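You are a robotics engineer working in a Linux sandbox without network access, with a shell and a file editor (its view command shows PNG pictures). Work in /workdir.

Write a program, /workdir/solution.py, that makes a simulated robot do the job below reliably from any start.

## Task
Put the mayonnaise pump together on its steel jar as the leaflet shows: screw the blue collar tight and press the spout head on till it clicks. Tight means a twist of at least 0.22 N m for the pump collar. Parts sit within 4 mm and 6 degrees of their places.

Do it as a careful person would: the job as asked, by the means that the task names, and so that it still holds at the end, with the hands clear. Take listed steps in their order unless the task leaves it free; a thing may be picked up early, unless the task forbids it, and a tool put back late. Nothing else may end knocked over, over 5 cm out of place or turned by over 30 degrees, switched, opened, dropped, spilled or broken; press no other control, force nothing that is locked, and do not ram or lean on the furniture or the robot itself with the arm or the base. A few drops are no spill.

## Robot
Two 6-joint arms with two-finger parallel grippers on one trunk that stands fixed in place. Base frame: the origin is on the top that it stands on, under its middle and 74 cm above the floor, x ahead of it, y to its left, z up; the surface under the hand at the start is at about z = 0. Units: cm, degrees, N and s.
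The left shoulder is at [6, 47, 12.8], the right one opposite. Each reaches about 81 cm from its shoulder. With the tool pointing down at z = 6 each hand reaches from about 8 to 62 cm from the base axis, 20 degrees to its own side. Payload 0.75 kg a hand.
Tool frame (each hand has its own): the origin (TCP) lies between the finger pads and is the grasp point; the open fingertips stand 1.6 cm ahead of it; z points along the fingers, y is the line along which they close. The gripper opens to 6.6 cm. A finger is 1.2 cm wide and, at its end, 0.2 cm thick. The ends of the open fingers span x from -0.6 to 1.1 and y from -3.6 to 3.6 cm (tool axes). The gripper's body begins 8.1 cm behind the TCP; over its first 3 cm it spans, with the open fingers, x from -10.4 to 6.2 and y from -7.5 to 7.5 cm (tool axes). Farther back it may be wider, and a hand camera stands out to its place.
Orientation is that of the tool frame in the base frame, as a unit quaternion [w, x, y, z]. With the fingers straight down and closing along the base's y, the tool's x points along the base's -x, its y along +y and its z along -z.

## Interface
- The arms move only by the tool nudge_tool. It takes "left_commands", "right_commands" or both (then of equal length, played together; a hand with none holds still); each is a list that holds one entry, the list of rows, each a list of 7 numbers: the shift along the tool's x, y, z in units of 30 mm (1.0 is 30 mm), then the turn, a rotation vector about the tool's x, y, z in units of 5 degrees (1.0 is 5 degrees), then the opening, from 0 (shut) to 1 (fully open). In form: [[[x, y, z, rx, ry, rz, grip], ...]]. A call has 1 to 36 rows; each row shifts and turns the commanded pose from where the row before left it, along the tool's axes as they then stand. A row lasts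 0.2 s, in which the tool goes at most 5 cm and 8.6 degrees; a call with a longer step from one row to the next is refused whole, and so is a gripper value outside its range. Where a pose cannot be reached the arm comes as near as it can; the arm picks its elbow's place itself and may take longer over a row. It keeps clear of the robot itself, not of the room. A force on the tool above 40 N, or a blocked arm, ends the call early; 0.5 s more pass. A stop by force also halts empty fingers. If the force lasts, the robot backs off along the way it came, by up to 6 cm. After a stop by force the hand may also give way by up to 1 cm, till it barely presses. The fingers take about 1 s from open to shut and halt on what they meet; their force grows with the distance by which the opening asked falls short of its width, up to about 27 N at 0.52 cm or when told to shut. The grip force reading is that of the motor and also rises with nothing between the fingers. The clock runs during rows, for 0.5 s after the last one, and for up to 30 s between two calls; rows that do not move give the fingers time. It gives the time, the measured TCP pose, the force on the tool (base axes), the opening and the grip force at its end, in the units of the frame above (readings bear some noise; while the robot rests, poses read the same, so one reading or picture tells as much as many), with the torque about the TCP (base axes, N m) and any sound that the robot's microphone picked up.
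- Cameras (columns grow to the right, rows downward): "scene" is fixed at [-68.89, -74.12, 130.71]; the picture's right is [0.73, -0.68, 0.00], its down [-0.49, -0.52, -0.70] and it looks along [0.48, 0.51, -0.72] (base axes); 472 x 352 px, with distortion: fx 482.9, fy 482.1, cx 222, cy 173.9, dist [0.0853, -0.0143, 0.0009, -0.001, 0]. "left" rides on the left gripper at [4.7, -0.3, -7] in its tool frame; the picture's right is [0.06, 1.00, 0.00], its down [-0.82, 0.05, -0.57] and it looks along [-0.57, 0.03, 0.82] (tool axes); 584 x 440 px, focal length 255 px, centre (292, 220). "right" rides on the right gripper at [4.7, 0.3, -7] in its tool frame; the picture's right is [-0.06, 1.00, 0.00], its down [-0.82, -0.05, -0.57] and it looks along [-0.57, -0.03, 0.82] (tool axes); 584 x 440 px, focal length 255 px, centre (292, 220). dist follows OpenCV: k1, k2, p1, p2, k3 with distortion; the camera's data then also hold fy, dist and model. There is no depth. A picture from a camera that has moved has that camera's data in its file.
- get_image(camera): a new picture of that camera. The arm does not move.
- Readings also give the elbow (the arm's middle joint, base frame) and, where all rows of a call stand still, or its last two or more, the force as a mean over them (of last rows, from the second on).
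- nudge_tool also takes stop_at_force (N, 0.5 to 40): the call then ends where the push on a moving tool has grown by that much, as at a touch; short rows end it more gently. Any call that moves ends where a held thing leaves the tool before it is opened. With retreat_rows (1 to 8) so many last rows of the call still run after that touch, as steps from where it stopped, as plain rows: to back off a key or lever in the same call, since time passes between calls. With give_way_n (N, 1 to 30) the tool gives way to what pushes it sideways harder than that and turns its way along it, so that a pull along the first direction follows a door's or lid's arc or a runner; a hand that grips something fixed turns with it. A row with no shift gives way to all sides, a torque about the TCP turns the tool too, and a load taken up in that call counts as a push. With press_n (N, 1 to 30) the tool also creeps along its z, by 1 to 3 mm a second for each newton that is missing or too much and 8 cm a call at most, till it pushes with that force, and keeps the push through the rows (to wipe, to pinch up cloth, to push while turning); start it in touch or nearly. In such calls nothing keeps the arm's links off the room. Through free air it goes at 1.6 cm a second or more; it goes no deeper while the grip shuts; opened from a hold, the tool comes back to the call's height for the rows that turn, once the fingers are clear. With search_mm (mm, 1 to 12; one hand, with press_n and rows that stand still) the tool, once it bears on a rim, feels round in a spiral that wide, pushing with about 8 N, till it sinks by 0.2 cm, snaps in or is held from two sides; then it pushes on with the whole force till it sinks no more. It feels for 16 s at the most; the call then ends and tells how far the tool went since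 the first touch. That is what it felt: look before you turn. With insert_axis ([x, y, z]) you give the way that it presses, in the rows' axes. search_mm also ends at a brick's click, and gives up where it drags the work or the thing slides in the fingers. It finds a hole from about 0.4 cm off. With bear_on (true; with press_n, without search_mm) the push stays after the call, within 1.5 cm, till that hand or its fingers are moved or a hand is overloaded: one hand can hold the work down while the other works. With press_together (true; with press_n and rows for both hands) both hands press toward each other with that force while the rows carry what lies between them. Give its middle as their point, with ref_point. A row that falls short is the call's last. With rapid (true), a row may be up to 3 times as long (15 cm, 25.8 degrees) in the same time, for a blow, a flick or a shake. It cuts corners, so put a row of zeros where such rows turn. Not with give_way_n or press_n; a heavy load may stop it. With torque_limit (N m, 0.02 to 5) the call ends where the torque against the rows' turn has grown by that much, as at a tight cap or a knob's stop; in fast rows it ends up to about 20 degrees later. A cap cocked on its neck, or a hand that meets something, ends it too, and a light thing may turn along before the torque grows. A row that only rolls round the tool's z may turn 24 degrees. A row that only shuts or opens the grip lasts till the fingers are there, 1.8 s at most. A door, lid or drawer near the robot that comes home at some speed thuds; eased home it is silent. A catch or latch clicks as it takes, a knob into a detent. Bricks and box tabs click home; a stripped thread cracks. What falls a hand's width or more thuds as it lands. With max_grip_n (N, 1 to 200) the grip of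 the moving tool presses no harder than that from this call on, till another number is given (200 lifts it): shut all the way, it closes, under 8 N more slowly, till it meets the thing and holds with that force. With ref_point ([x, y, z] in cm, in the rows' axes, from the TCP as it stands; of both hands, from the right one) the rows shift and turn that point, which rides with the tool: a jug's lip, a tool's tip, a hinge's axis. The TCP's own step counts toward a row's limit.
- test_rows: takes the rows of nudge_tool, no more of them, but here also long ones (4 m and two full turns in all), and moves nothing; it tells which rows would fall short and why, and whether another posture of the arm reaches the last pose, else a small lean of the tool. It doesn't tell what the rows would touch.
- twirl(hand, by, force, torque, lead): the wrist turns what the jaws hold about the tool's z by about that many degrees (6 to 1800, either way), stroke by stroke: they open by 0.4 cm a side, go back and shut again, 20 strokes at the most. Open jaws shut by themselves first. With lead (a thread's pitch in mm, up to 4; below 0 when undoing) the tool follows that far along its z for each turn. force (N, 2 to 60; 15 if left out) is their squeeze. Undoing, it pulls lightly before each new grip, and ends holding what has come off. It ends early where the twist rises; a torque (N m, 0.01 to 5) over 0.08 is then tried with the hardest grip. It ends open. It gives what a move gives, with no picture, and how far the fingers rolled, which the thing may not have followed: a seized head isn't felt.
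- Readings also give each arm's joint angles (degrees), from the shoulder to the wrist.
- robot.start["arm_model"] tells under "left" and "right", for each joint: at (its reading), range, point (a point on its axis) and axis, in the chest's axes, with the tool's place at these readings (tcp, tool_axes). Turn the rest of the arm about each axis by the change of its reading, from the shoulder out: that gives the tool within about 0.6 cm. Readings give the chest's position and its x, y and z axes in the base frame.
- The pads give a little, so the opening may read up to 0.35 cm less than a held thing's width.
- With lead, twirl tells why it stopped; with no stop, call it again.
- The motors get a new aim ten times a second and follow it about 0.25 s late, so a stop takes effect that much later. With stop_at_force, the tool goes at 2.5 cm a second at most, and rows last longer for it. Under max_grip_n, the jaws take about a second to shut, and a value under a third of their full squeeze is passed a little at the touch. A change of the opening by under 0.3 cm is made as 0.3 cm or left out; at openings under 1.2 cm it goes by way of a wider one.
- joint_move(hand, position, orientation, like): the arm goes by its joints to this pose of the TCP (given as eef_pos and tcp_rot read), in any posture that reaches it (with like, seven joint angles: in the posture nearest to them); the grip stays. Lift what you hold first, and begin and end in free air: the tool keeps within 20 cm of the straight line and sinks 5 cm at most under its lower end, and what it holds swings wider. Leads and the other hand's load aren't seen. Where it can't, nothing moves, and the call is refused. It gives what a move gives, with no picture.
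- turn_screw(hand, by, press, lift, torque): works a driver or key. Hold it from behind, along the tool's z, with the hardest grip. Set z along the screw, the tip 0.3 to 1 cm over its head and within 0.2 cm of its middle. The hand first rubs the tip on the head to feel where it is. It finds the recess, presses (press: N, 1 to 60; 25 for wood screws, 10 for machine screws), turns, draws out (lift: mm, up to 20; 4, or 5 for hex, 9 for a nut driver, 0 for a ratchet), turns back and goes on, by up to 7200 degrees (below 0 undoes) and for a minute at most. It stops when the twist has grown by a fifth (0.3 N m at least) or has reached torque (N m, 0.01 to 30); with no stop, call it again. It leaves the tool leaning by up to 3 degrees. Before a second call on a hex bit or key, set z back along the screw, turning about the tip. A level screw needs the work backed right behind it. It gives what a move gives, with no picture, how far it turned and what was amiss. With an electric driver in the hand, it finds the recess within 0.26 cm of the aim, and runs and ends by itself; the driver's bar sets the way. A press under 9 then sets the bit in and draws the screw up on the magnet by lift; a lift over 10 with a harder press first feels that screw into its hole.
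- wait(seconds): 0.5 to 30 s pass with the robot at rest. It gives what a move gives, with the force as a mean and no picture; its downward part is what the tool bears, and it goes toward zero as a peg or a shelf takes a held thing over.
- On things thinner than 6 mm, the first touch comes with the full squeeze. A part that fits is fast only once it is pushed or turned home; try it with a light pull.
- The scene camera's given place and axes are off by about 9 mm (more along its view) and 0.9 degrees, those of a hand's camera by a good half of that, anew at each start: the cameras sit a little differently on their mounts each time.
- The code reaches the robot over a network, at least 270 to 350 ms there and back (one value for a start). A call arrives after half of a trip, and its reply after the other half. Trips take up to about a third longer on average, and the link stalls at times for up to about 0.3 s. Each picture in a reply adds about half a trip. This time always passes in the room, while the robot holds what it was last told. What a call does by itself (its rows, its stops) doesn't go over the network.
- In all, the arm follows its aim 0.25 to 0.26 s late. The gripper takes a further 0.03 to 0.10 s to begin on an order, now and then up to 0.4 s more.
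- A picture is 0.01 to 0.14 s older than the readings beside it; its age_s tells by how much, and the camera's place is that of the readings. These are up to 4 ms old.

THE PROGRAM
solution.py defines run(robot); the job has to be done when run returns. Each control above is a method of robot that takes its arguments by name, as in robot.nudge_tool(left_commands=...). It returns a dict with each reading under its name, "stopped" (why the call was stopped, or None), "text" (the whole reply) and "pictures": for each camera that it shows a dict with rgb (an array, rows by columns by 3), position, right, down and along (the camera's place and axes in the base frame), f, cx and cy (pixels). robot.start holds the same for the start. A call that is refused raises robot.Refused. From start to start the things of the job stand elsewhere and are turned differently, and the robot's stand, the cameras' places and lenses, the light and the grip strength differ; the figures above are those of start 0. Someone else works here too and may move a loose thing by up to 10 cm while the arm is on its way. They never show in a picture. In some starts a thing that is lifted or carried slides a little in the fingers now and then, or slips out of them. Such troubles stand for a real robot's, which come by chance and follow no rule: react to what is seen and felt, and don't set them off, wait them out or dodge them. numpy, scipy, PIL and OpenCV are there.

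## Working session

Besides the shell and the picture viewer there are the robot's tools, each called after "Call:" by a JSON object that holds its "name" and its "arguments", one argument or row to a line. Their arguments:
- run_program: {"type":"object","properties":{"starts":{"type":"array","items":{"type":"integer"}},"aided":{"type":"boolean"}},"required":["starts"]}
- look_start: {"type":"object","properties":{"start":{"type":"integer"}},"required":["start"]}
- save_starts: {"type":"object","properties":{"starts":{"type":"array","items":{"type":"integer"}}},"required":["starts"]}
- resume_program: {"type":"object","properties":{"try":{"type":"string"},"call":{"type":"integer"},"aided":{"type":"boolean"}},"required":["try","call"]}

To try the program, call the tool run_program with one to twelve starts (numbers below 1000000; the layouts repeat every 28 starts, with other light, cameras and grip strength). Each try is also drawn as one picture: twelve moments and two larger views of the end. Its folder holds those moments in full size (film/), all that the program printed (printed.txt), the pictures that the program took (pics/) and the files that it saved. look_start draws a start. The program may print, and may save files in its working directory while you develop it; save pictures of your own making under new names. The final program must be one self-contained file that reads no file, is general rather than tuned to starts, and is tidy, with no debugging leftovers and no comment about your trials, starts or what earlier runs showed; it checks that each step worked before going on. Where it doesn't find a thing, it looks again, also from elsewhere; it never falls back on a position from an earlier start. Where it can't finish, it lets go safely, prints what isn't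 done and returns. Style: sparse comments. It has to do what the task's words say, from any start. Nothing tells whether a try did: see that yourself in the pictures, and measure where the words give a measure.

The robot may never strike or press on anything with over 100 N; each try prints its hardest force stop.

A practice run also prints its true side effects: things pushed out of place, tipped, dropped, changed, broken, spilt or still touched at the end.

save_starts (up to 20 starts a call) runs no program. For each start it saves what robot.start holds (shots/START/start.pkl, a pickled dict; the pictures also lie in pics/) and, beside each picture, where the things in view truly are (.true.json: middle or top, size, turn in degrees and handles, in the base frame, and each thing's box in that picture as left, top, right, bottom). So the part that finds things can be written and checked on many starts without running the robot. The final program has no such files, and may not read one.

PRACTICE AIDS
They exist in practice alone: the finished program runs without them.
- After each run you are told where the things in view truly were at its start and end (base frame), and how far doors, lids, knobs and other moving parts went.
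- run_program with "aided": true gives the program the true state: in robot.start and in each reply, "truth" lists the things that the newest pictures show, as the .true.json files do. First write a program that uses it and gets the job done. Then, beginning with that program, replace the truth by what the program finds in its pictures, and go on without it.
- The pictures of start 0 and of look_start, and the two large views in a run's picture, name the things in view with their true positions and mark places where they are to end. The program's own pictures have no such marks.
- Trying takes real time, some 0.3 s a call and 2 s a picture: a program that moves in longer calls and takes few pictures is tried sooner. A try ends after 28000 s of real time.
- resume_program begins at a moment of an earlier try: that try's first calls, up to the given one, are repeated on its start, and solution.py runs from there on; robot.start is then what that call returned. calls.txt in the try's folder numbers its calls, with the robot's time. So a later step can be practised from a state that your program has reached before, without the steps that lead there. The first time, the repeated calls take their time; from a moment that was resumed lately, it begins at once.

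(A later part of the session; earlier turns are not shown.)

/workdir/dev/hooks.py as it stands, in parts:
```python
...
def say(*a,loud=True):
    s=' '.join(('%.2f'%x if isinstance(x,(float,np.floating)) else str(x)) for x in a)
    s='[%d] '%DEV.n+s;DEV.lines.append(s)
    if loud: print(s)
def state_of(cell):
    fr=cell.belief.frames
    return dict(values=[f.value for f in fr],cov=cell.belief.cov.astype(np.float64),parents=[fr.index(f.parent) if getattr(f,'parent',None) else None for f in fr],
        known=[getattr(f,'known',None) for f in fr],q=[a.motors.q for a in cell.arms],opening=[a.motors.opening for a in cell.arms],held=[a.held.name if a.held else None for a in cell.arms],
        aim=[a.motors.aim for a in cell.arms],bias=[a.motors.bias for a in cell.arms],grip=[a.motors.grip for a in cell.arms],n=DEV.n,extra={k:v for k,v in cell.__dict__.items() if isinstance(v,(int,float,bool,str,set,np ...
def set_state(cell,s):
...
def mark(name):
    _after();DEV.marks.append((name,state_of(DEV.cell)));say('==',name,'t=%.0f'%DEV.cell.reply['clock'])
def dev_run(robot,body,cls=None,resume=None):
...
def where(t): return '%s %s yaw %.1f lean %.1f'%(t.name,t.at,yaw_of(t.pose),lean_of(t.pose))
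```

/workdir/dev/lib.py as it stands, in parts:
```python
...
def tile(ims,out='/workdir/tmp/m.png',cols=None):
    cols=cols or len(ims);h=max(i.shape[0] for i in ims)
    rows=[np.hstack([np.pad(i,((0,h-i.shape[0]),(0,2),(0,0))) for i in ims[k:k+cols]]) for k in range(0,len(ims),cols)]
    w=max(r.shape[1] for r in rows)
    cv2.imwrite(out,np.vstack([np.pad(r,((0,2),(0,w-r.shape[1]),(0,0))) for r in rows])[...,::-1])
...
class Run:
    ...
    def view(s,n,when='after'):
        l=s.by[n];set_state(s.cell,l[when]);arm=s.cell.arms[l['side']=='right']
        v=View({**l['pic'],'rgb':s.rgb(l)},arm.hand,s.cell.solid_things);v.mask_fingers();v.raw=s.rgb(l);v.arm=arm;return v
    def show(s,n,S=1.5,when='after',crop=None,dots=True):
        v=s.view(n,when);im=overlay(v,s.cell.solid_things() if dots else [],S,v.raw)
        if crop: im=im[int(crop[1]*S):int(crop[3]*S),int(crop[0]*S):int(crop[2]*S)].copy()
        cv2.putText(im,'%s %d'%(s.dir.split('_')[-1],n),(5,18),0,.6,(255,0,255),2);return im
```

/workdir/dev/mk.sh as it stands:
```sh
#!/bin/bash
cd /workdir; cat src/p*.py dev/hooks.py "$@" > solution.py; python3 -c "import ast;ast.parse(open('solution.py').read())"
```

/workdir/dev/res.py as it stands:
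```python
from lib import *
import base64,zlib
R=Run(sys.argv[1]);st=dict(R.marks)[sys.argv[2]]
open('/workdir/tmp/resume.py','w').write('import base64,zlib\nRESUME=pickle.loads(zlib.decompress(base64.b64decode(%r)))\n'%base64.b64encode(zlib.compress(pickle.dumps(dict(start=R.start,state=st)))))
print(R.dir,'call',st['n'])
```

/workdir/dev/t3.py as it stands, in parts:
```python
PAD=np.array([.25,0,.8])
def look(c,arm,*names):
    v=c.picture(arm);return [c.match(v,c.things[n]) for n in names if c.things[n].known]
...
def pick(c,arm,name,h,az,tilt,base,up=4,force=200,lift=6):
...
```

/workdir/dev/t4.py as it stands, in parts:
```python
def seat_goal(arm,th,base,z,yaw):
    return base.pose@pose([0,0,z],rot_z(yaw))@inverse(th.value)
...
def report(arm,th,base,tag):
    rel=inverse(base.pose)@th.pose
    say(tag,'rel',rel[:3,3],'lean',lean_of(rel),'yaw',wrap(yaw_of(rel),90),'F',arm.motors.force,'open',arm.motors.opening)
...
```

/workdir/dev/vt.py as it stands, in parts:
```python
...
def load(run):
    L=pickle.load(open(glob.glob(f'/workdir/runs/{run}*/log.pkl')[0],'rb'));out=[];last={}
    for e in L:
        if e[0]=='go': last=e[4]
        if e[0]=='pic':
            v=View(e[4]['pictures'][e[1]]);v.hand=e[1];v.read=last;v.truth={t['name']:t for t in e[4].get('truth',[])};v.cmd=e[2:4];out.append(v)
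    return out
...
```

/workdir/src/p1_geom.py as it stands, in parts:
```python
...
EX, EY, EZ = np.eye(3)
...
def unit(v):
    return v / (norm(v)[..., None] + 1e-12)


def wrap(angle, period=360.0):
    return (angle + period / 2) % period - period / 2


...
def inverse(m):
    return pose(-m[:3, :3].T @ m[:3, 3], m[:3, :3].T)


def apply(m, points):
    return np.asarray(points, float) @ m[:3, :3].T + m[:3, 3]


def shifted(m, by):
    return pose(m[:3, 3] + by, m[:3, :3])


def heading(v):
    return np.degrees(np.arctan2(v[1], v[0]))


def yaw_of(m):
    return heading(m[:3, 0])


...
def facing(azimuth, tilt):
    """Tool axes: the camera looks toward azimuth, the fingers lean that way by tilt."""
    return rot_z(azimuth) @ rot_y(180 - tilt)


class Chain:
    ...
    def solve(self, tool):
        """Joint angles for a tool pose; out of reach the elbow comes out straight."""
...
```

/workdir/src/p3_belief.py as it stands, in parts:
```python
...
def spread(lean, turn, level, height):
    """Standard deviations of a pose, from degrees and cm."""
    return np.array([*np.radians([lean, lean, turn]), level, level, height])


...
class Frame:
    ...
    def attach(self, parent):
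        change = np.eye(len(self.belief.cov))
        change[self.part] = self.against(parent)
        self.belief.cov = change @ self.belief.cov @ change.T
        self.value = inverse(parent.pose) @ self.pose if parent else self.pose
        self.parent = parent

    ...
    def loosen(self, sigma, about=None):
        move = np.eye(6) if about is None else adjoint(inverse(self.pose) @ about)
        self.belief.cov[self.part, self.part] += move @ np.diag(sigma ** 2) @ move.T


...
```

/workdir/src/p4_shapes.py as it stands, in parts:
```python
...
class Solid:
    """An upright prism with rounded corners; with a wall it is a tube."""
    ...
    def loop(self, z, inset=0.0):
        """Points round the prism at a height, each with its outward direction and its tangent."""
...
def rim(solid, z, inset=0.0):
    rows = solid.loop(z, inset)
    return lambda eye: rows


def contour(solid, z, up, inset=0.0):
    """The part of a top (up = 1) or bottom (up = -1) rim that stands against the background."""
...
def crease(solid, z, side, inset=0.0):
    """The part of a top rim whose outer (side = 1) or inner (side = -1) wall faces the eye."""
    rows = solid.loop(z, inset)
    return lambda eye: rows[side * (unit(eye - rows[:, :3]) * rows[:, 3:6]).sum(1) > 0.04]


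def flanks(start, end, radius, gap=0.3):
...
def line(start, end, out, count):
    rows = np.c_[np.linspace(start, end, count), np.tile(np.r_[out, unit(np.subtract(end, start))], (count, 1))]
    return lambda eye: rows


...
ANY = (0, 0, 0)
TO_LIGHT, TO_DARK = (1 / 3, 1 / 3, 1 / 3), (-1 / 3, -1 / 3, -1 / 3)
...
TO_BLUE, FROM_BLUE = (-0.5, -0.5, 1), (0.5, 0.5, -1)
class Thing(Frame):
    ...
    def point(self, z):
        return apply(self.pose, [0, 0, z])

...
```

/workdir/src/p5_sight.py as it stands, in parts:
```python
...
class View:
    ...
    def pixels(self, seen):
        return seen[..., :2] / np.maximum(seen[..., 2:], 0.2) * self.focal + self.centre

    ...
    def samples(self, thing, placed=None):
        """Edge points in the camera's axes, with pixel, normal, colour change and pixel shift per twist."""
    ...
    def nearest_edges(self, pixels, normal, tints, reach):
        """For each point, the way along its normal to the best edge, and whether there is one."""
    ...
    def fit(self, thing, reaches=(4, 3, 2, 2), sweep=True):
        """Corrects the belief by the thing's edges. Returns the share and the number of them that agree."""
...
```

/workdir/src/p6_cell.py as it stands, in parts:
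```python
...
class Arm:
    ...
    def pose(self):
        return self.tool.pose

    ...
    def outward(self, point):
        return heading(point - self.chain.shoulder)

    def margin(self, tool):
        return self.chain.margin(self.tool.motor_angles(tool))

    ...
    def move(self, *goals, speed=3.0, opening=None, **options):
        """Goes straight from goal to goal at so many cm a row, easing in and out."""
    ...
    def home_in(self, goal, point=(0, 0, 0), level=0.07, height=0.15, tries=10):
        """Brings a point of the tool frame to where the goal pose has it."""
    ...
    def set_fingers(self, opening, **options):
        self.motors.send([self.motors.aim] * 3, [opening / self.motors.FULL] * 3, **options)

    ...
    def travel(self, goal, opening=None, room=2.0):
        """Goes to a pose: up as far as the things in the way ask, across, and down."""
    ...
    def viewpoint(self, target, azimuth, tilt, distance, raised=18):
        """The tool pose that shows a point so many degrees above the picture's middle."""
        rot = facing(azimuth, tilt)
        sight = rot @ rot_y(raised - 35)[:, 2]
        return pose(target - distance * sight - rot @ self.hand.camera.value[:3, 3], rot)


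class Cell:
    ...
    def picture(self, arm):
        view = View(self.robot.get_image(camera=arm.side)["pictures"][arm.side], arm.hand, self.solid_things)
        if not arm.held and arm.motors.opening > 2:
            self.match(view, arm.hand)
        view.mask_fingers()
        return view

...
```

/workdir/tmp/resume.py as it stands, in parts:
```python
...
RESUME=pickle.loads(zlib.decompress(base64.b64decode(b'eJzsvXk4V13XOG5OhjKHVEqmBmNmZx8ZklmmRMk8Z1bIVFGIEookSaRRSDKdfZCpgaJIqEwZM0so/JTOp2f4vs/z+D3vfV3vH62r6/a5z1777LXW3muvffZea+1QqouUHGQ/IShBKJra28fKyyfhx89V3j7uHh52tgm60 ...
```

```bash
cd /workdir/dev; python3 res.py 015 stroke3; cat > t8.py <<'E'
def body(c):
    T=c.things;L,R=c.arms;th,b=T['head'],T['lid'];arm,obs=L,R;m=arm.motors
    arm.move(arm.pose,free=False);arm.set_fingers(6.6);arm.move(shifted(arm.pose,7*EZ),speed=1);look(c,obs,'lid','collar','plunger')
    T['plunger'].attach(b)
    for az,tilt in ((-60,30),(-130,20),(-10,30)):
        arm.travel(arm.viewpoint(th.point(1),az,tilt,17,16));look(c,arm,'board','head')
    mark('seen')
    global PAD;PAD=np.array([.25,0,.8])
    pick(c,arm,'head',1.15,yaw_of(th.pose)+90,0,'board',lift=4);mark('head held')
    yaw=wrap(yaw_of(T['jar'].pose)-yaw_of(b.pose));G=lambda z:seat_goal(arm,th,b,z,yaw)
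    entry=T['plunger'].value[2,3]+6;say('entry',entry,where(T['jar']),where(T['plunger']))
    arm.travel(G(entry+3));look(c,arm,'lid','collar','head')
    obs.travel(obs.viewpoint(b.point(entry),obs.outward(b.at),50,22,8));look(c,obs,'lid','collar','plunger','head')
    arm.move(G(entry+.8),speed=1);look(c,arm,'lid','collar','head');look(c,obs,'lid','collar','plunger','head')
    ok=arm.home_in(G(entry+.25),th.value[:3,3],.06);report(arm,th,b,'entry %s'%ok);mark('over stem')
    for z in (-.3,-.7,-1.1,-1.5,-1.9,-2.3,-2.7,-3.1):
        arm.move(G(entry+z),speed=.4,free=False);report(arm,th,b,'cmd %.2f'%(entry+z));c.picture(obs)
        if arm.motors.force[2]>28: break
    mark('pressed')
def run(robot): dev_run(robot,body,resume=RESUME)
E
cd ..; dev/mk.sh tmp/resume.py dev/t3.py dev/t4.py dev/t8.py
```

```text
/workdir/runs/015_start2 call 292
```

Call:
{"name": "resume_program", "arguments": {
  "try": "015_start2",
  "call": 292,
  "aided": true
}}

```text
start 2: the program ran to its end; ended at 625 s after 50 calls; force stops 0; side effects: mayo head is still touched; picture: runs/017_start2/film.png
truly, at the start (base frame, cm): pump jar middle [16.1, 2.6, 5.2], turned -115.0 degrees; pump lid middle [19.6, 27.3, 2.5], turned -91.0 degrees; pump barrel middle [20.0, -23.0, 6.5], turned -90.0 degrees; valve ball middle [13.5, -17.0, 2.4], turned -90.0 degrees; pump spring middle [20.0, -17.0, 3.3], turned -90.0 degrees; pump plunger middle [13.5, -23.0, 3.8], turned -90.0 degrees; pump collar middle [9.6, 27.4, 1.9], turned -91.0 degrees; spout head middle [16.1, 16.9, 1.9], turned -91.0 degrees; mayonnaise pump leaflet middle [41.7, 3.9, 13.3], turned -97.0 degrees; draining stand middle [17.0, -20.0, 2.7], turned -90.0 degrees; draining board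 middle [16.5, 23.8, 0.4], turned -91.0 degrees
truly, at the end (base frame, cm): pump jar middle [16.1, 2.6, 5.2], turned -115.0 degrees; pump lid middle [16.1, 2.5, 11.2], turned -116.0 degrees; pump plunger middle [16.2, 2.4, 15.3], turned -83.0 degrees; pump collar middle [16.1, 2.5, 13.0], turned -109.0 degrees; spout head middle [13.1, 3.8, 18.1], turned -116.0 degrees; draining stand middle [17.0, -20.0, 2.7], turned -90.0 degrees; mayonnaise pump leaflet middle [41.7, 3.9, 13.3], turned -97.0 degrees; draining board middle [16.5, 23.8, 0.4], turned -91.0 degrees
[304] == seen t=571
[311] head homed True open 2.90 sq 29.00 shift [-0.06  0.16  0.01]
[314] head in hand [ 0.18 -0.11  0.89] [0.19 0.01 0.9 ] axis [ 0.  0. -1.] [ 0.01  0.01 -1.  ] open 2.90
[314] == head held t=587
[314] entry 8.78 jar [16.06  2.8  -0.02] yaw -115.5 lean 0.0 plunger [16.06  2.57 12.36] yaw -82.0 lean 0.1
[326] entry True rel [-0.01 -0.01  8.98] lean 0.28 yaw -0.06 F [ 0.  -1.9  0.6] open 2.90
[326] == over stem t=605
[327] cmd 8.48 rel [-0.02  0.    8.34] lean 0.37 yaw -0.24 F [ 0.7 -4.9  3.7] open 2.90
[329] cmd 8.08 rel [-0.03 -0.09  8.33] lean 0.22 yaw -0.13 F [-0.2  3.2 -0.8] open 2.90
[331] cmd 7.68 rel [0.07 0.01 8.13] lean 0.49 yaw -0.21 F [  2.3 -11.4   9.6] open 2.90
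[333] cmd 7.28 rel [0.11 0.04 8.05] lean 0.83 yaw -0.08 F [ 1.3 -8.  10.9] open 2.90
[335] cmd 6.88 rel [0.08 0.07 7.97] lean 1.65 yaw -0.05 F [ 2.4 -7.2 14.1] open 2.90
[337] SOUND heard: snap
[337] cmd 6.48 rel [0.06 0.09 7.55] lean 1.29 yaw -0.14 F [0.4 0.5 8.8] open 2.90
[339] cmd 6.08 rel [0.04 0.08 7.54] lean 1.80 yaw -0.12 F [ 0.   1.2 11.8] open 2.90
[341] cmd 5.68 rel [0.11 0.12 7.51] lean 2.15 yaw -0.11 F [-1.4  5.1 13.9] open 2.90
[342] == pressed t=624
[342] == end t=624
```

```bash
cd /workdir/dev; grep -E "look|SOUND" ../runs/017*/log.txt; python3 - <<'E'
from lib import *
R=Run('017')
for l in R.looks:
    t={x['name']:x for x in l['truth']}
    print(l['n'],l['side'],[(k,t[k]['centre'],t[k]['foot_top_z'],t[k]['tilt']) for k in ('spout head','pump plunger') if k in t]) if l['n']>322 else None
print([c[3]['text'] for c in R.calls if c[0]==337][0][-300:])
print([c[3].keys() for c in R.calls if c[0]==337])
E
```

```text
[296] look right right hand 0.78/78 lid 1.00/31 collar 1.00/71 plunger 0.58/19
[299] look left left hand 0.95/95 board 1.00/72 head 0.64/38
[301] look left left hand 0.99/99 board 1.00/57 head 0.74/31
[304] look left left hand 0.93/93 board 1.00/70 head 0.63/37
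[306] look left left hand 0.98/98 board 1.00/44 head 0.83/50
[310] look left left hand 1.00/100 board 1.00/40 head 0.80/48
[312] look left board 1.00/22 head 0.72/26
[314] look left board 1.00/28 head 0.80/37
[316] look left lid 1.00/43 collar 0.97/39 head 0.74/35
[318] look right right hand 0.77/77 lid 0.97/39 collar 0.99/68 plunger 0.62/23 head 0.72/42
[320] look left lid 0.97/38 collar 0.95/36 head 0.64/30
[321] look right right hand 0.74/74 lid 0.97/38 collar 1.00/69 plunger 0.62/23 head 0.62/32
[328] look right right hand 0.72/72
[330] look right right hand 0.73/73
[332] look right right hand 0.77/77
[334] look right right hand 0.77/77
[336] look right right hand 0.76/76
[337] SOUND heard: snap
[338] look right right hand 0.77/77
[340] look right right hand 0.78/78
[342] look right right hand 0.78/78
328 right [('spout head', [13.1, 4.0, 19.0], [17.8, 20.2], 2), ('pump plunger', [16.1, 2.6, 15.3], [12.3, 18.3], 0)]
330 right [('spout head', [13.1, 4.0, 19.0], [17.8, 20.2], 2), ('pump plunger', [16.1, 2.6, 15.3], [12.3, 18.3], 0)]
332 right [('spout head', [13.1, 3.9, 18.8], [17.6, 19.9], 1), ('pump plunger', [16.1, 2.5, 15.3], [12.3, 18.3], 1)]
334 right [('spout head', [13.1, 3.9, 18.7], [17.5, 19.8], 1), ('pump plunger', [16.1, 2.5, 15.3], [12.3, 18.3], 1)]
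336 right [('spout head', [13.1, 3.9, 18.6], [17.5, 19.7], 1), ('pump plunger', [16.1, 2.5, 15.3], [12.3, 18.3], 1)]
338 right [('spout head', [13.1, 3.9, 18.2], [17.1, 19.3], 1), ('pump plunger', [16.1, 2.5, 15.3], [12.3, 18.3], 1)]
340 right [('spout head', [13.1, 3.9, 18.1], [17.0, 19.2], 0), ('pump plunger', [16.1, 2.5, 15.3], [12.3, 18.3], 0)]
342 right [('spout head', [13.1, 3.8, 18.1], [17.0, 19.2], 0), ('pump plunger', [16.2, 2.4, 15.3], [12.3, 18.3], 1)]
ht_gripper_force: 0.1
right_joint angles: [74.8, -25.0, 0.0, 128.3, 6.4, 28.1, -6.5]
right_elbow: [4.11, -54.0, 42.49]
left joints allow a turn about the tool's z of: [220.0, -120.0]
chest position: [-0.0, 0.0, 12.78]
chest axes: [[1.0, 0.0, 0.0001], [0.0, 1.0, 0.0], [-0.0001, 0.0, 1.0]]
heard: snap
[dict_keys(['stopped', 'text', 'clock', 'left_eef_pos', 'left_tcp_rot', 'left_ft_force', 'left_torque', 'left_opening', 'left_gripper_force', 'left_joint angles', 'left_elbow', 'right_eef_pos', 'right_tcp_rot', 'right_ft_force', 'right_torque', 'right_opening', 'right_gripper_force', 'right_joint angles', 'right_elbow', "left joints allow a turn about the tool's z of", 'chest position', 'chest axes', 'heard', 'truth'])]
```

```bash
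cd /workdir/dev; python3 - <<'E'
from lib import *
R=Run('017')
print([c[3]['heard'] for c in R.calls if c[0]==337])
tile([R.show(n,1.6,crop=c,dots=d) for n,c,d in ((299,(150,20,450,260),True),(304,(150,20,450,260),True),(306,(150,40,450,280),True),(314,(150,140,450,380),True),(321,(150,80,450,320),True),(342,(150,80,450,320),False))],cols=3)
E
```

```text
['snap']
```

View /workdir/tmp/m.png

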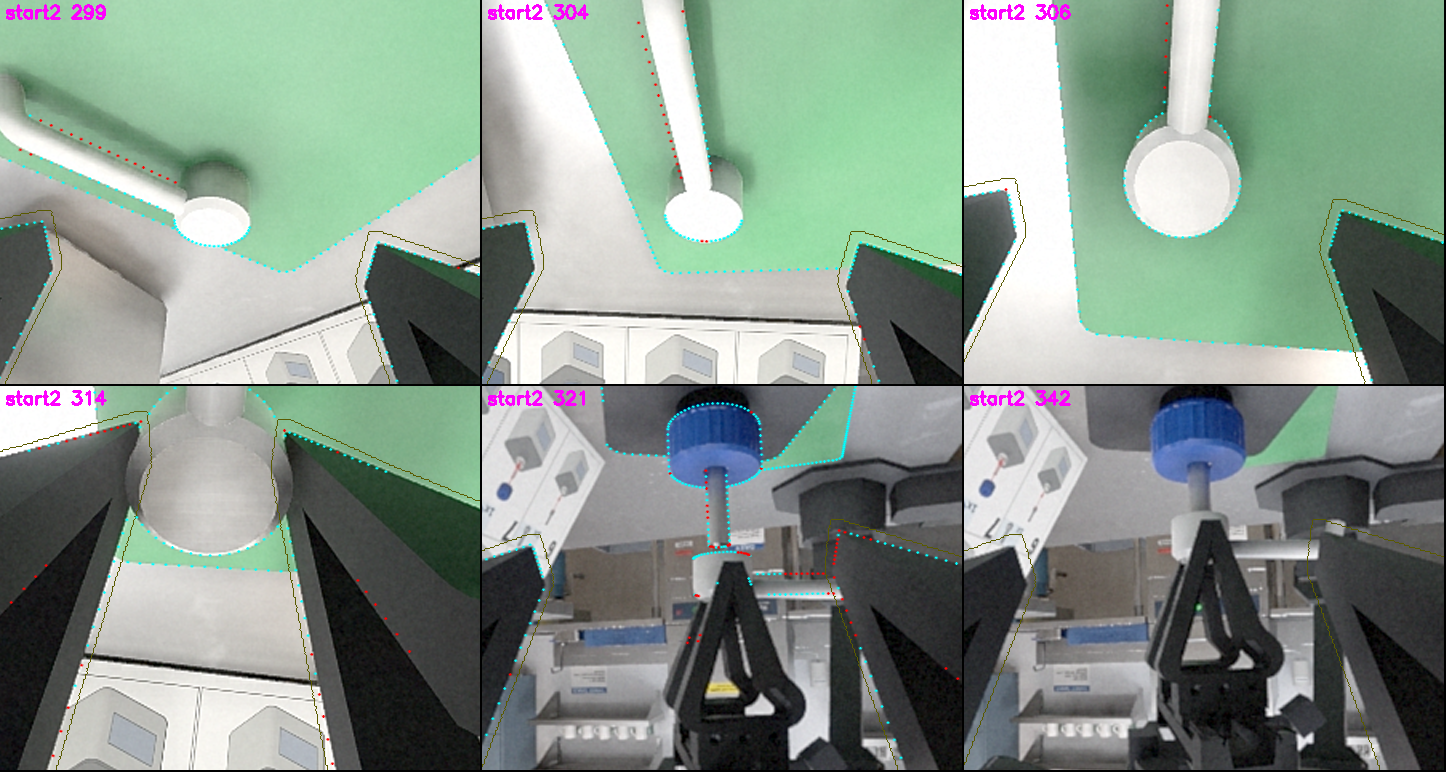

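```bash
cd /workdir/dev; python3 - <<'E'
from lib import *
import json
R=Run('017');c=R.cell;ch=c.left.chain
print(ch.upper,ch.fore,ch.hand)
for z in (2,14,19,23,26):
    print(z,[(t,max([d for d in np.arange(30,90,.5) if ch.margin(ch.solve(pose(ch.shoulder*[1,1,0]+[0,-d,z],facing(-90,t))))>4] or [0])) for t in (0,5,10,20,30,45)])
fr=[]
for s in range(28):
    t={x['name']:x for x in json.load(open(glob.glob(f'/workdir/shots/{s}/pics/*scene*.true.json')[0]))['things']}
    l=t['mayonnaise pump leaflet'];j=t['pump jar'];fr.append((l['centre'][0],l['centre'][1],l['yaw'],j['centre'][0],j['centre'][1],j['yaw']))
fr=np.array(fr);print(fr.min(0),fr.max(0));print(fr[:,3:].round(0).astype(int).tolist())
for r in ('013','014'):
    R=Run(r);print(r,[(l['n'],l['side'][0],[(f[0][:4],f[1]) for f in l['fits'] if f[0] in('barrel','ball','spring','plunger') and f[2]>8]) for l in R.looks if r=='013'])
E
```

```text
30.582205610452625 29.999569996918286 19.965174679927046
2 [(0, np.float64(59.0)), (5, np.float64(61.0)), (10, np.float64(62.5)), (20, np.float64(66.0)), (30, np.float64(69.0)), (45, np.float64(73.0))]
14 [(0, np.float64(56.5)), (5, np.float64(58.0)), (10, np.float64(60.0)), (20, np.float64(63.5)), (30, np.float64(67.0)), (45, np.float64(72.5))]
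19 [(0, np.float64(54.0)), (5, np.float64(56.0)), (10, np.float64(58.0)), (20, np.float64(61.5)), (30, np.float64(65.5)), (45, np.float64(70.5))]
23 [(0, np.float64(52.0)), (5, np.float64(54.0)), (10, np.float64(55.5)), (20, np.float64(59.5)), (30, np.float64(63.5)), (45, np.float64(69.0))]
26 [(0, np.float64(50.0)), (5, np.float64(52.0)), (10, np.float64(54.0)), (20, np.float64(58.0)), (30, np.float64(62.0)), (45, np.float64(67.5))]Traceback (most recent call last):
  File "<stdin>", line 10, in <module>
KeyError: 'mayonnaise pump leaflet'
```

```bash
cd /workdir/dev; python3 - <<'E'
from lib import *
import json
fr=[];J=[]
for s in range(28):
    t={x['name']:x for f in glob.glob(f'/workdir/shots/{s}/pics/*.true.json') for x in json.load(open(f))['things']}
    l=t.get('mayonnaise pump leaflet');j=t['pump jar'];J.append((j['centre'][0],j['centre'][1],j['yaw']))
    if l: fr.append((l['centre'][0],l['centre'][1],l['yaw']))
fr=np.array(fr);print(len(fr),fr.min(0),fr.max(0));print(np.array(J).round(0).astype(int).tolist())
R=Run('013');print(' '.join('%d%s:%s'%(l['n'],l['side'][0],','.join('%s%d'%(f[0][:3],f[1]*100) for f in l['fits'] if f[0] in('barrel','ball','spring','plunger') and f[2]>8)) for l in R.looks))
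E
```

```text
22 [  36.1   -8.6 -109. ] [ 47.3   9.6 -75. ]
[[16, 4, -104], [18, 1, -123], [16, 3, -115], [19, 7, -83], [18, -4, -62], [14, -3, -78], [17, -2, -93], [14, -1, -120], [19, -2, -104], [14, 1, -115], [14, -7, -102], [17, 0, -62], [14, -8, -67], [17, 4, -103], [14, 3, -54], [18, 3, -75], [19, 4, -54], [13, 0, -90], [16, 1, -81], [14, -1, -80], [13, -6, -105], [14, -8, -115], [19, 5, -96], [16, 5, -96], [14, -3, -103], [17, -2, -79], [18, 0, -77], [14, -4, -103]]
42l: 44r: 46l: 47r: 56l: 57r: 62l: 63r: 67r:bar86 70r:bar70 76r:bar71 78r:bar68 80r:bar77 82l:bar87 84r:bar78 85l:bar92 92r:bar69 93l:bar71 98r:bar95 99l:bar97 101r:bal88 106r:bal81 110r:bal87 112r:bal93 114r:bar86,bal93 116l:bar91,bal53 118r:bar95,bal80 119l:bar62 127r:bar96,bal100 128l:bar78,bal62 133r:bar88 134l:bar88 136r:spr47 142r:spr59 144r: 146r:spr88 148r:bar95,spr69 150l:bar91,spr55 152r:bar90,spr62 153l:bar89 168r:bar89 169l:bar82 174r:bar91 175l:bar100 177r:plu39 181r:plu55 187r:plu56 189r:plu65 191r:bar97,plu62 193l:bar91,plu91 195r:bar93,plu62 196l:bar81,plu76 206r:bar34,plu54 207l:bar70,plu45 212r:bar37,plu57 213l:bar90,plu70
```

```bash
cd /workdir/dev; cat >> lib.py <<'E'
def zoom(R,n,name,z=None,half=3.2,size=360,dots=True,when='after'):
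    v=R.view(n,when);t=R.cell.things[name];p=apply(inverse(v.camera.pose),t.point(t.height/2 if z is None else z));px=v.pixels(p);h=half*v.focal/p[2]
    S=size/(2*h);M=np.array([[S,0,size/2-S*px[0]],[0,S,size/2-S*px[1]]])
    im=cv2.warpAffine((255*(v.raw/255)**.7).astype(np.uint8),M,(size,size),flags=cv2.INTER_CUBIC)
    if dots:
        _,q,nn,ti,_=v.samples(t)
        if len(q):
            w,g=v.nearest_edges(q,nn,ti,2)
            for a,ok in zip(q@M[:,:2].T+M[:,2],g&(abs(w)<.9)): cv2.circle(im,tuple(int(x) for x in np.round(a*8)),9,(0,255,255) if ok else (255,0,0),-1,cv2.LINE_AA,3)
    cv2.putText(im,'%s %d'%(R.dir.split('/')[-1].replace('_start',':'),n),(5,16),0,.5,(255,0,255),1);return im
E
python3 - <<'E'
from lib import *
R=Run('013')
tile([zoom(R,*a) for a in ((67,'barrel',10),(80,'barrel',11),(82,'barrel',7,7),(98,'barrel',11),(101,'ball',.8,2),(116,'ball',.8,2.5),(136,'spring'),(146,'spring',4,2.5),(150,'spring'),(177,'plunger',3,3.5),(189,'plunger',4,2.5),(193,'plunger',3,4))],cols=4)
E
```

```text
(no output)
```

View /workdir/tmp/m.png

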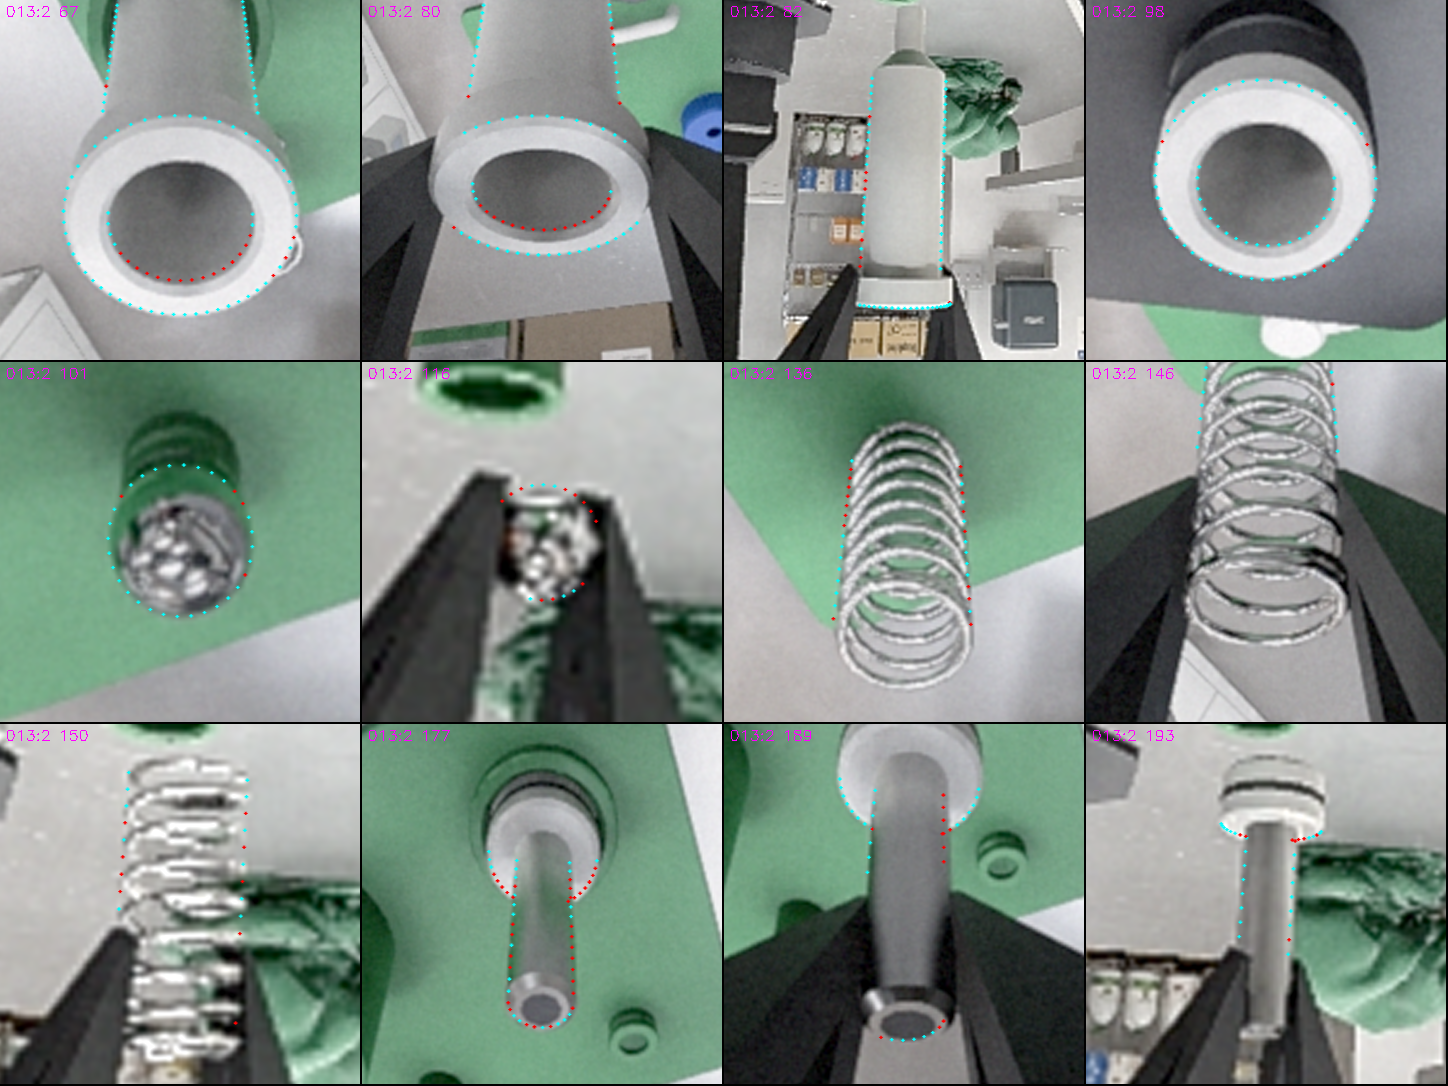

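```bash
cd /workdir/dev; cat > geo4.py <<'E'
from lib import *
R=Run('013')
# unwrap the spring's cylinder surface (near half and far half)
ims=[]
for n in (136,142,146,148):
    v=R.view(n,'before' if n<144 else 'after');t=R.cell.things['spring']
    a=np.radians(np.arange(0,360,1.));z=np.arange(5.4,-.4,-.0125)
    P=np.stack([np.cos(a)[None]*1.0+0*z[:,None],np.sin(a)[None]*1.0+0*z[:,None],z[:,None]+0*a[None]],-1)
    px=v.pixels(apply(inverse(v.camera.pose)@t.pose,P)).astype(np.float32)
    im=cv2.remap(v.raw,px[...,0],px[...,1],cv2.INTER_CUBIC)
    for k in range(6): cv2.line(im,(0,int((5.4-k)/.0125)),(12,int((5.4-k)/.0125)),(255,0,0))
    eye=apply(inverse(t.pose),v.camera.at);print(n,heading(eye)%360,eye);ims.append(im)
tile(ims)
E
python3 geo4.py
```

```text
136 332.86584443785335 [ 6.05 -3.1  13.55]
142 332.0108452104817 [ 5.82 -3.09  9.27]
146 332.4052647069187 [ 5.89 -3.08  9.18]
148 332.351719187087 [ 5.9  -3.09  9.19]
```

View /workdir/tmp/m.png

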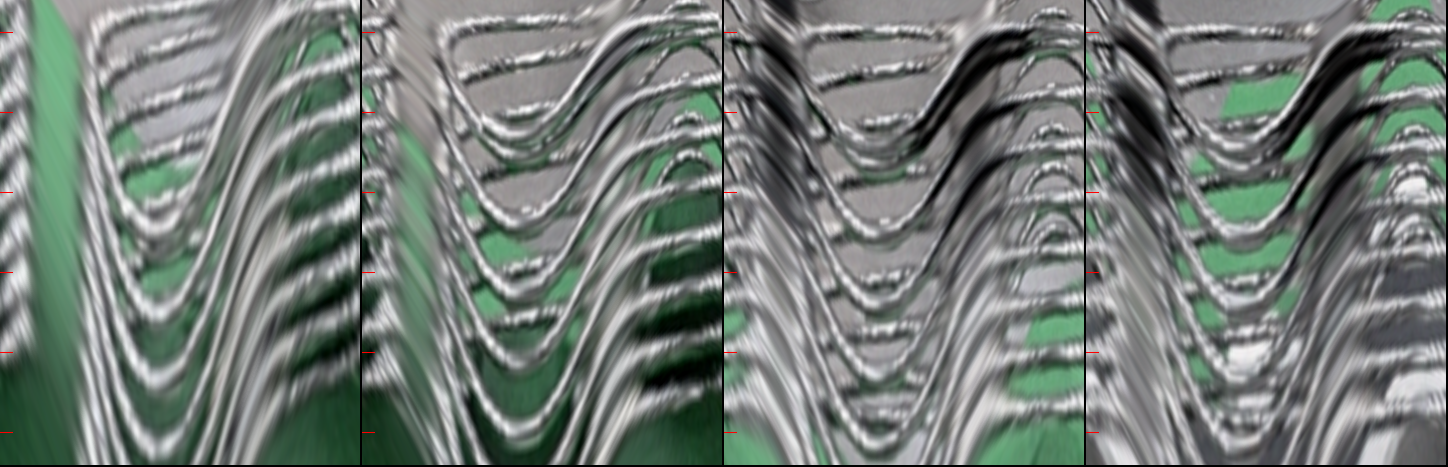

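```bash
cd /workdir/dev; cat > tune.py <<'E'
from lib import *
def views_of(runs,name,minn=8,every=1):
    out=[]
    for r in runs:
        R=Run(r)
        for l in R.looks:
            if any(f[0]==name and f[2]>=minn for f in l['fits']) and 'after' in l: out.append((R,l['n']))
    out=out[::every]
    return [(R,n,R.view(n)) for R,n in out]
def score(V,name,build,p,detail=False,loose=(.7,.05,.05)):
    tot=[];per={}
    for R,n,v in V:
        set_state(R.cell,R.by[n]['after']);t=R.cell.things[name];t.solids,t.edges=build(p)
        t.loosen(spread(loose[0],loose[0] if t.symmetry else 0,loose[1],loose[2]),pose(t.point(t.height/2)))
        sh,cnt=v.fit(t,(3,2,2),sweep=False);E=t.edges
        for k,e in enumerate(E) if detail else [(0,None)]:
            if detail: t.edges=[e]
            _,q,nn,ti,_=v.samples(t)
            if len(q):
                w,g=v.nearest_edges(q,nn,ti,2);s=g*np.exp(-(w/.7)**2);per.setdefault(k,[]).append((len(q),(g&(abs(w)<.9)).sum()))
                if not detail: tot.append(s.mean())
        t.edges=E
        if detail: tot.append(sh)
    if detail: print(name,'shares',np.array(tot) if len(tot)<25 else np.percentile(tot,[2,10,25,50,75]),' edges',['%d:%.2f'%(np.sum(x,0)[0],np.sum(x,0)[1]/np.sum(x,0)[0]) for k,x in sorted(per.items())])
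    return np.mean(tot)
def tune(V,name,build,p,steps=(.1,.05,.025),fixed=()):
    best=score(V,name,build,p)
    for st in steps:
        for k in p:
            if k in fixed: continue
            for s in (1,-1):
                moved=False
                while True:
                    q={**p,k:round(p[k]+s*st*(.5 if k[0]=='r' else 1),3)};b=score(V,name,build,q)
                    if b<=best+.001: break
                    p,best,moved=q,b,True
                if moved: break
    print(name,'%.3f'%best,p);score(V,name,build,p,True);return p
def plunger(p):
    piston,stem=Solid(p['rp'],0,p['zp']),Solid(p['rs'],p['zp'],6.0)
    return [piston,stem],[(flanks((0,0,1.6),(0,0,5.7),p['rs']),ANY),(contour(piston,p['zp'],1),ANY),(contour(stem,p['zs'],1),ANY),(rim(stem,6.0,p['rs']-p['rh']),TO_LIGHT),
        (contour(piston,p['zb'],-1),ANY),(band(piston,p['z1'],-1),TO_LIGHT),(band(piston,p['z2'],1),TO_LIGHT)]
def band(solid,z,up):
    rows=solid.loop(z)
    return lambda eye:(rows+np.r_[0,0,0,0,0,up,0,0,0]-np.c_[0*rows[:,:3],.99*rows[:,3:6],0*rows[:,:3]])[(unit(eye-rows[:,:3])*rows[:,3:6]).sum(1)>.25]
def spring(p):
    coil=Solid(p['ro'],0,5.0,wall=.2)
    return [coil],[(flanks((0,0,.1),(0,0,4.9),p['rf']),ANY),(contour(coil,p['zt'],1),ANY),(contour(coil,p['zb'],-1),ANY),(crease(coil,p['zi'],-1,p['ro']-p['ri']),ANY)]
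def head(p):
    cap=Solid(p['rc'],0,p['zc'])
    return [cap,Solid(p['rs']-.03,p['zs']-p['rs']+.1,p['zs']+p['rs']-.1,half=(p['rs']-.03,4),at=(0,-4))],[(contour(cap,p['zc'],1),ANY),(contour(cap,p['zb'],-1),ANY),(flanks((0,-1.9,p['zs']),(0,-7.0,p['zs']+p['slope']),p['rs']),ANY),(flanks((0,0,.2),(0,0,1.6),p['rc']),ANY),(rim(cap,p['zt'],p['rc']-p['rt']),ANY)]
def barrel(p):
    body,flange=Solid(p['rb'],2.7,10.4,wall=.3),Solid(p['rf'],10.4,11.4,wall=.7)
    return [body,flange,Solid(.55,0,2.7)],[(crease(flange,p['zi'],-1,p['rf']-p['ri']),TO_LIGHT),(crease(flange,p['zn'],1,p['rf']-p['rn']),TO_LIGHT),(rim(flange,p['zt']),ANY),(flanks((0,0,3),(0,0,10.2),p['rb']),ANY),(flanks((0,0,.1),(0,0,1.5),p['rt']),ANY)]
def collar(p):
    c=Solid(p['r'],0,2.25,wall=1.85)
    return [c],[(contour(c,p['zt'],1,p['r']-p['rt']),FROM_BLUE),(contour(c,p['zb'],-1,p['r']-p['rb']),FROM_BLUE),(flanks((0,0,.2),(0,0,2),p['r']),FROM_BLUE),(rim(c,p['zh'],p['r']-p['rh']),TO_BLUE)]
P=dict(plunger=dict(rp=1.14,zp=1.3,rs=.6,zs=5.85,rh=.33,zb=0,z1=.55,z2=.8),spring=dict(ro=1.08,rf=1.06,zt=4.95,zb=.03,zi=4.9,ri=.92),
  head=dict(rc=1.5,zc=1.85,zb=0,zs=1.6,rs=.5,slope=0,zt=2.1,rt=1.25),barrel=dict(rb=1.5,rf=1.9,zi=11.25,ri=1.24,zn=11.3,rn=1.24,zt=11.4,rt=.55),collar=dict(r=2.5,zt=2.15,rt=2.5,zb=0,rb=2.5,zh=2.25,rh=.65))
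if __name__=='__main__':
    for name in sys.argv[2:]:
        V=views_of(sys.argv[1].split(','),name);V=V[::1+len(V)//20];tune(V,name,globals()[name],P[name])
E
export OMP_NUM_THREADS=1 OPENBLAS_NUM_THREADS=1; (python3 tune.py 013,014,017 plunger spring collar > ../tmp/a.txt 2>&1 & python3 tune.py 013,017 head barrel; wait; cat ../tmp/a.txt)
```

```text
head 0.725 {'rc': 1.512, 'zc': 1.825, 'zb': 0.025, 'zs': 1.6, 'rs': 0.475, 'slope': 0.025, 'zt': 2.05, 'rt': 1.238}
head shares [0.68 0.82 0.76 0.93 0.95 0.91 0.93 0.82 0.86 0.79 0.71]  edges ['204:0.91', '167:0.87', '271:0.89', '65:0.78', '320:0.73']
barrel 0.802 {'rb': 1.512, 'rf': 1.9, 'zi': 11.25, 'ri': 1.29, 'zn': 11.4, 'rn': 1.228, 'zt': 11.425, 'rt': 0.55}
barrel shares [0.98 0.85 0.95 0.95 1.   0.97 0.97 0.9  0.9  0.97 0.97 0.89 0.87 0.94 0.95 0.89 0.91 0.65]  edges ['264:0.90', '776:0.93', '162:0.85']
plunger 0.627 {'rp': 1.165, 'zp': 1.3, 'rs': 0.6, 'zs': 5.55, 'rh': 0.33, 'zb': 0.15, 'z1': 0.55, 'z2': 0.8}
plunger shares [0.89 0.94 0.93 0.91 0.92 0.87 0.94 0.8  0.63 0.58 0.46 0.61 0.59 0.78 0.93 0.56 0.52 0.6  0.62]  edges ['386:0.87', '155:0.87', '46:0.33', '268:0.59', '162:0.73', '124:0.89', '124:0.99']
spring 0.629 {'ro': 1.03, 'rf': 1.085, 'zt': 4.9, 'zb': 0.28, 'zi': 4.9, 'ri': 0.92}
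spring shares [0.7  0.68 0.94 0.85 0.5  0.85]  edges ['133:0.64', '94:0.83', '110:0.87', '19:0.74']
collar 0.784 {'r': 2.537, 'zt': 2.15, 'rt': 2.487, 'zb': 0.1, 'rb': 2.537, 'zh': 2.35, 'rh': 0.662}
collar shares [0.9  0.91 0.99 0.97 0.94 0.61 0.96 0.78 0.75 0.84 0.93 0.95 1.   1.   0.94 0.97 1.   0.89 1.  ]  edges ['407:0.98', '381:0.97', '174:0.90', '195:0.68']
```

```bash
cd /workdir/dev; python3 - <<'E'
from tune import *
ims=[]
R=Run('013');R2=Run('017');R3=Run('015')
p=dict(P['plunger'],rp=1.15)
for r,n,z,h in ((R,177,3,3),(R,181,4,2.2),(R,212,5,2),(R3,284,5,1.5),(R2,321,5,2.5)):
    v=r.view(n);t=r.cell.things['plunger'];t.solids,t.edges=plunger(p);t.loosen(spread(1,0,.1,.1));print(v.fit(t));r.by[n]['x']=state_of(r.cell)
    ims.append(zoom(r,n,'plunger',z,h,290,when='x'))
tile(ims)
E
```

```text
(np.float64(0.896551724137931), 104)
(np.float64(0.8956521739130435), 103)
(np.float64(0.8103448275862069), 47)
(np.float64(0.8723404255319149), 41)
(np.float64(0.5957446808510638), 28)
```

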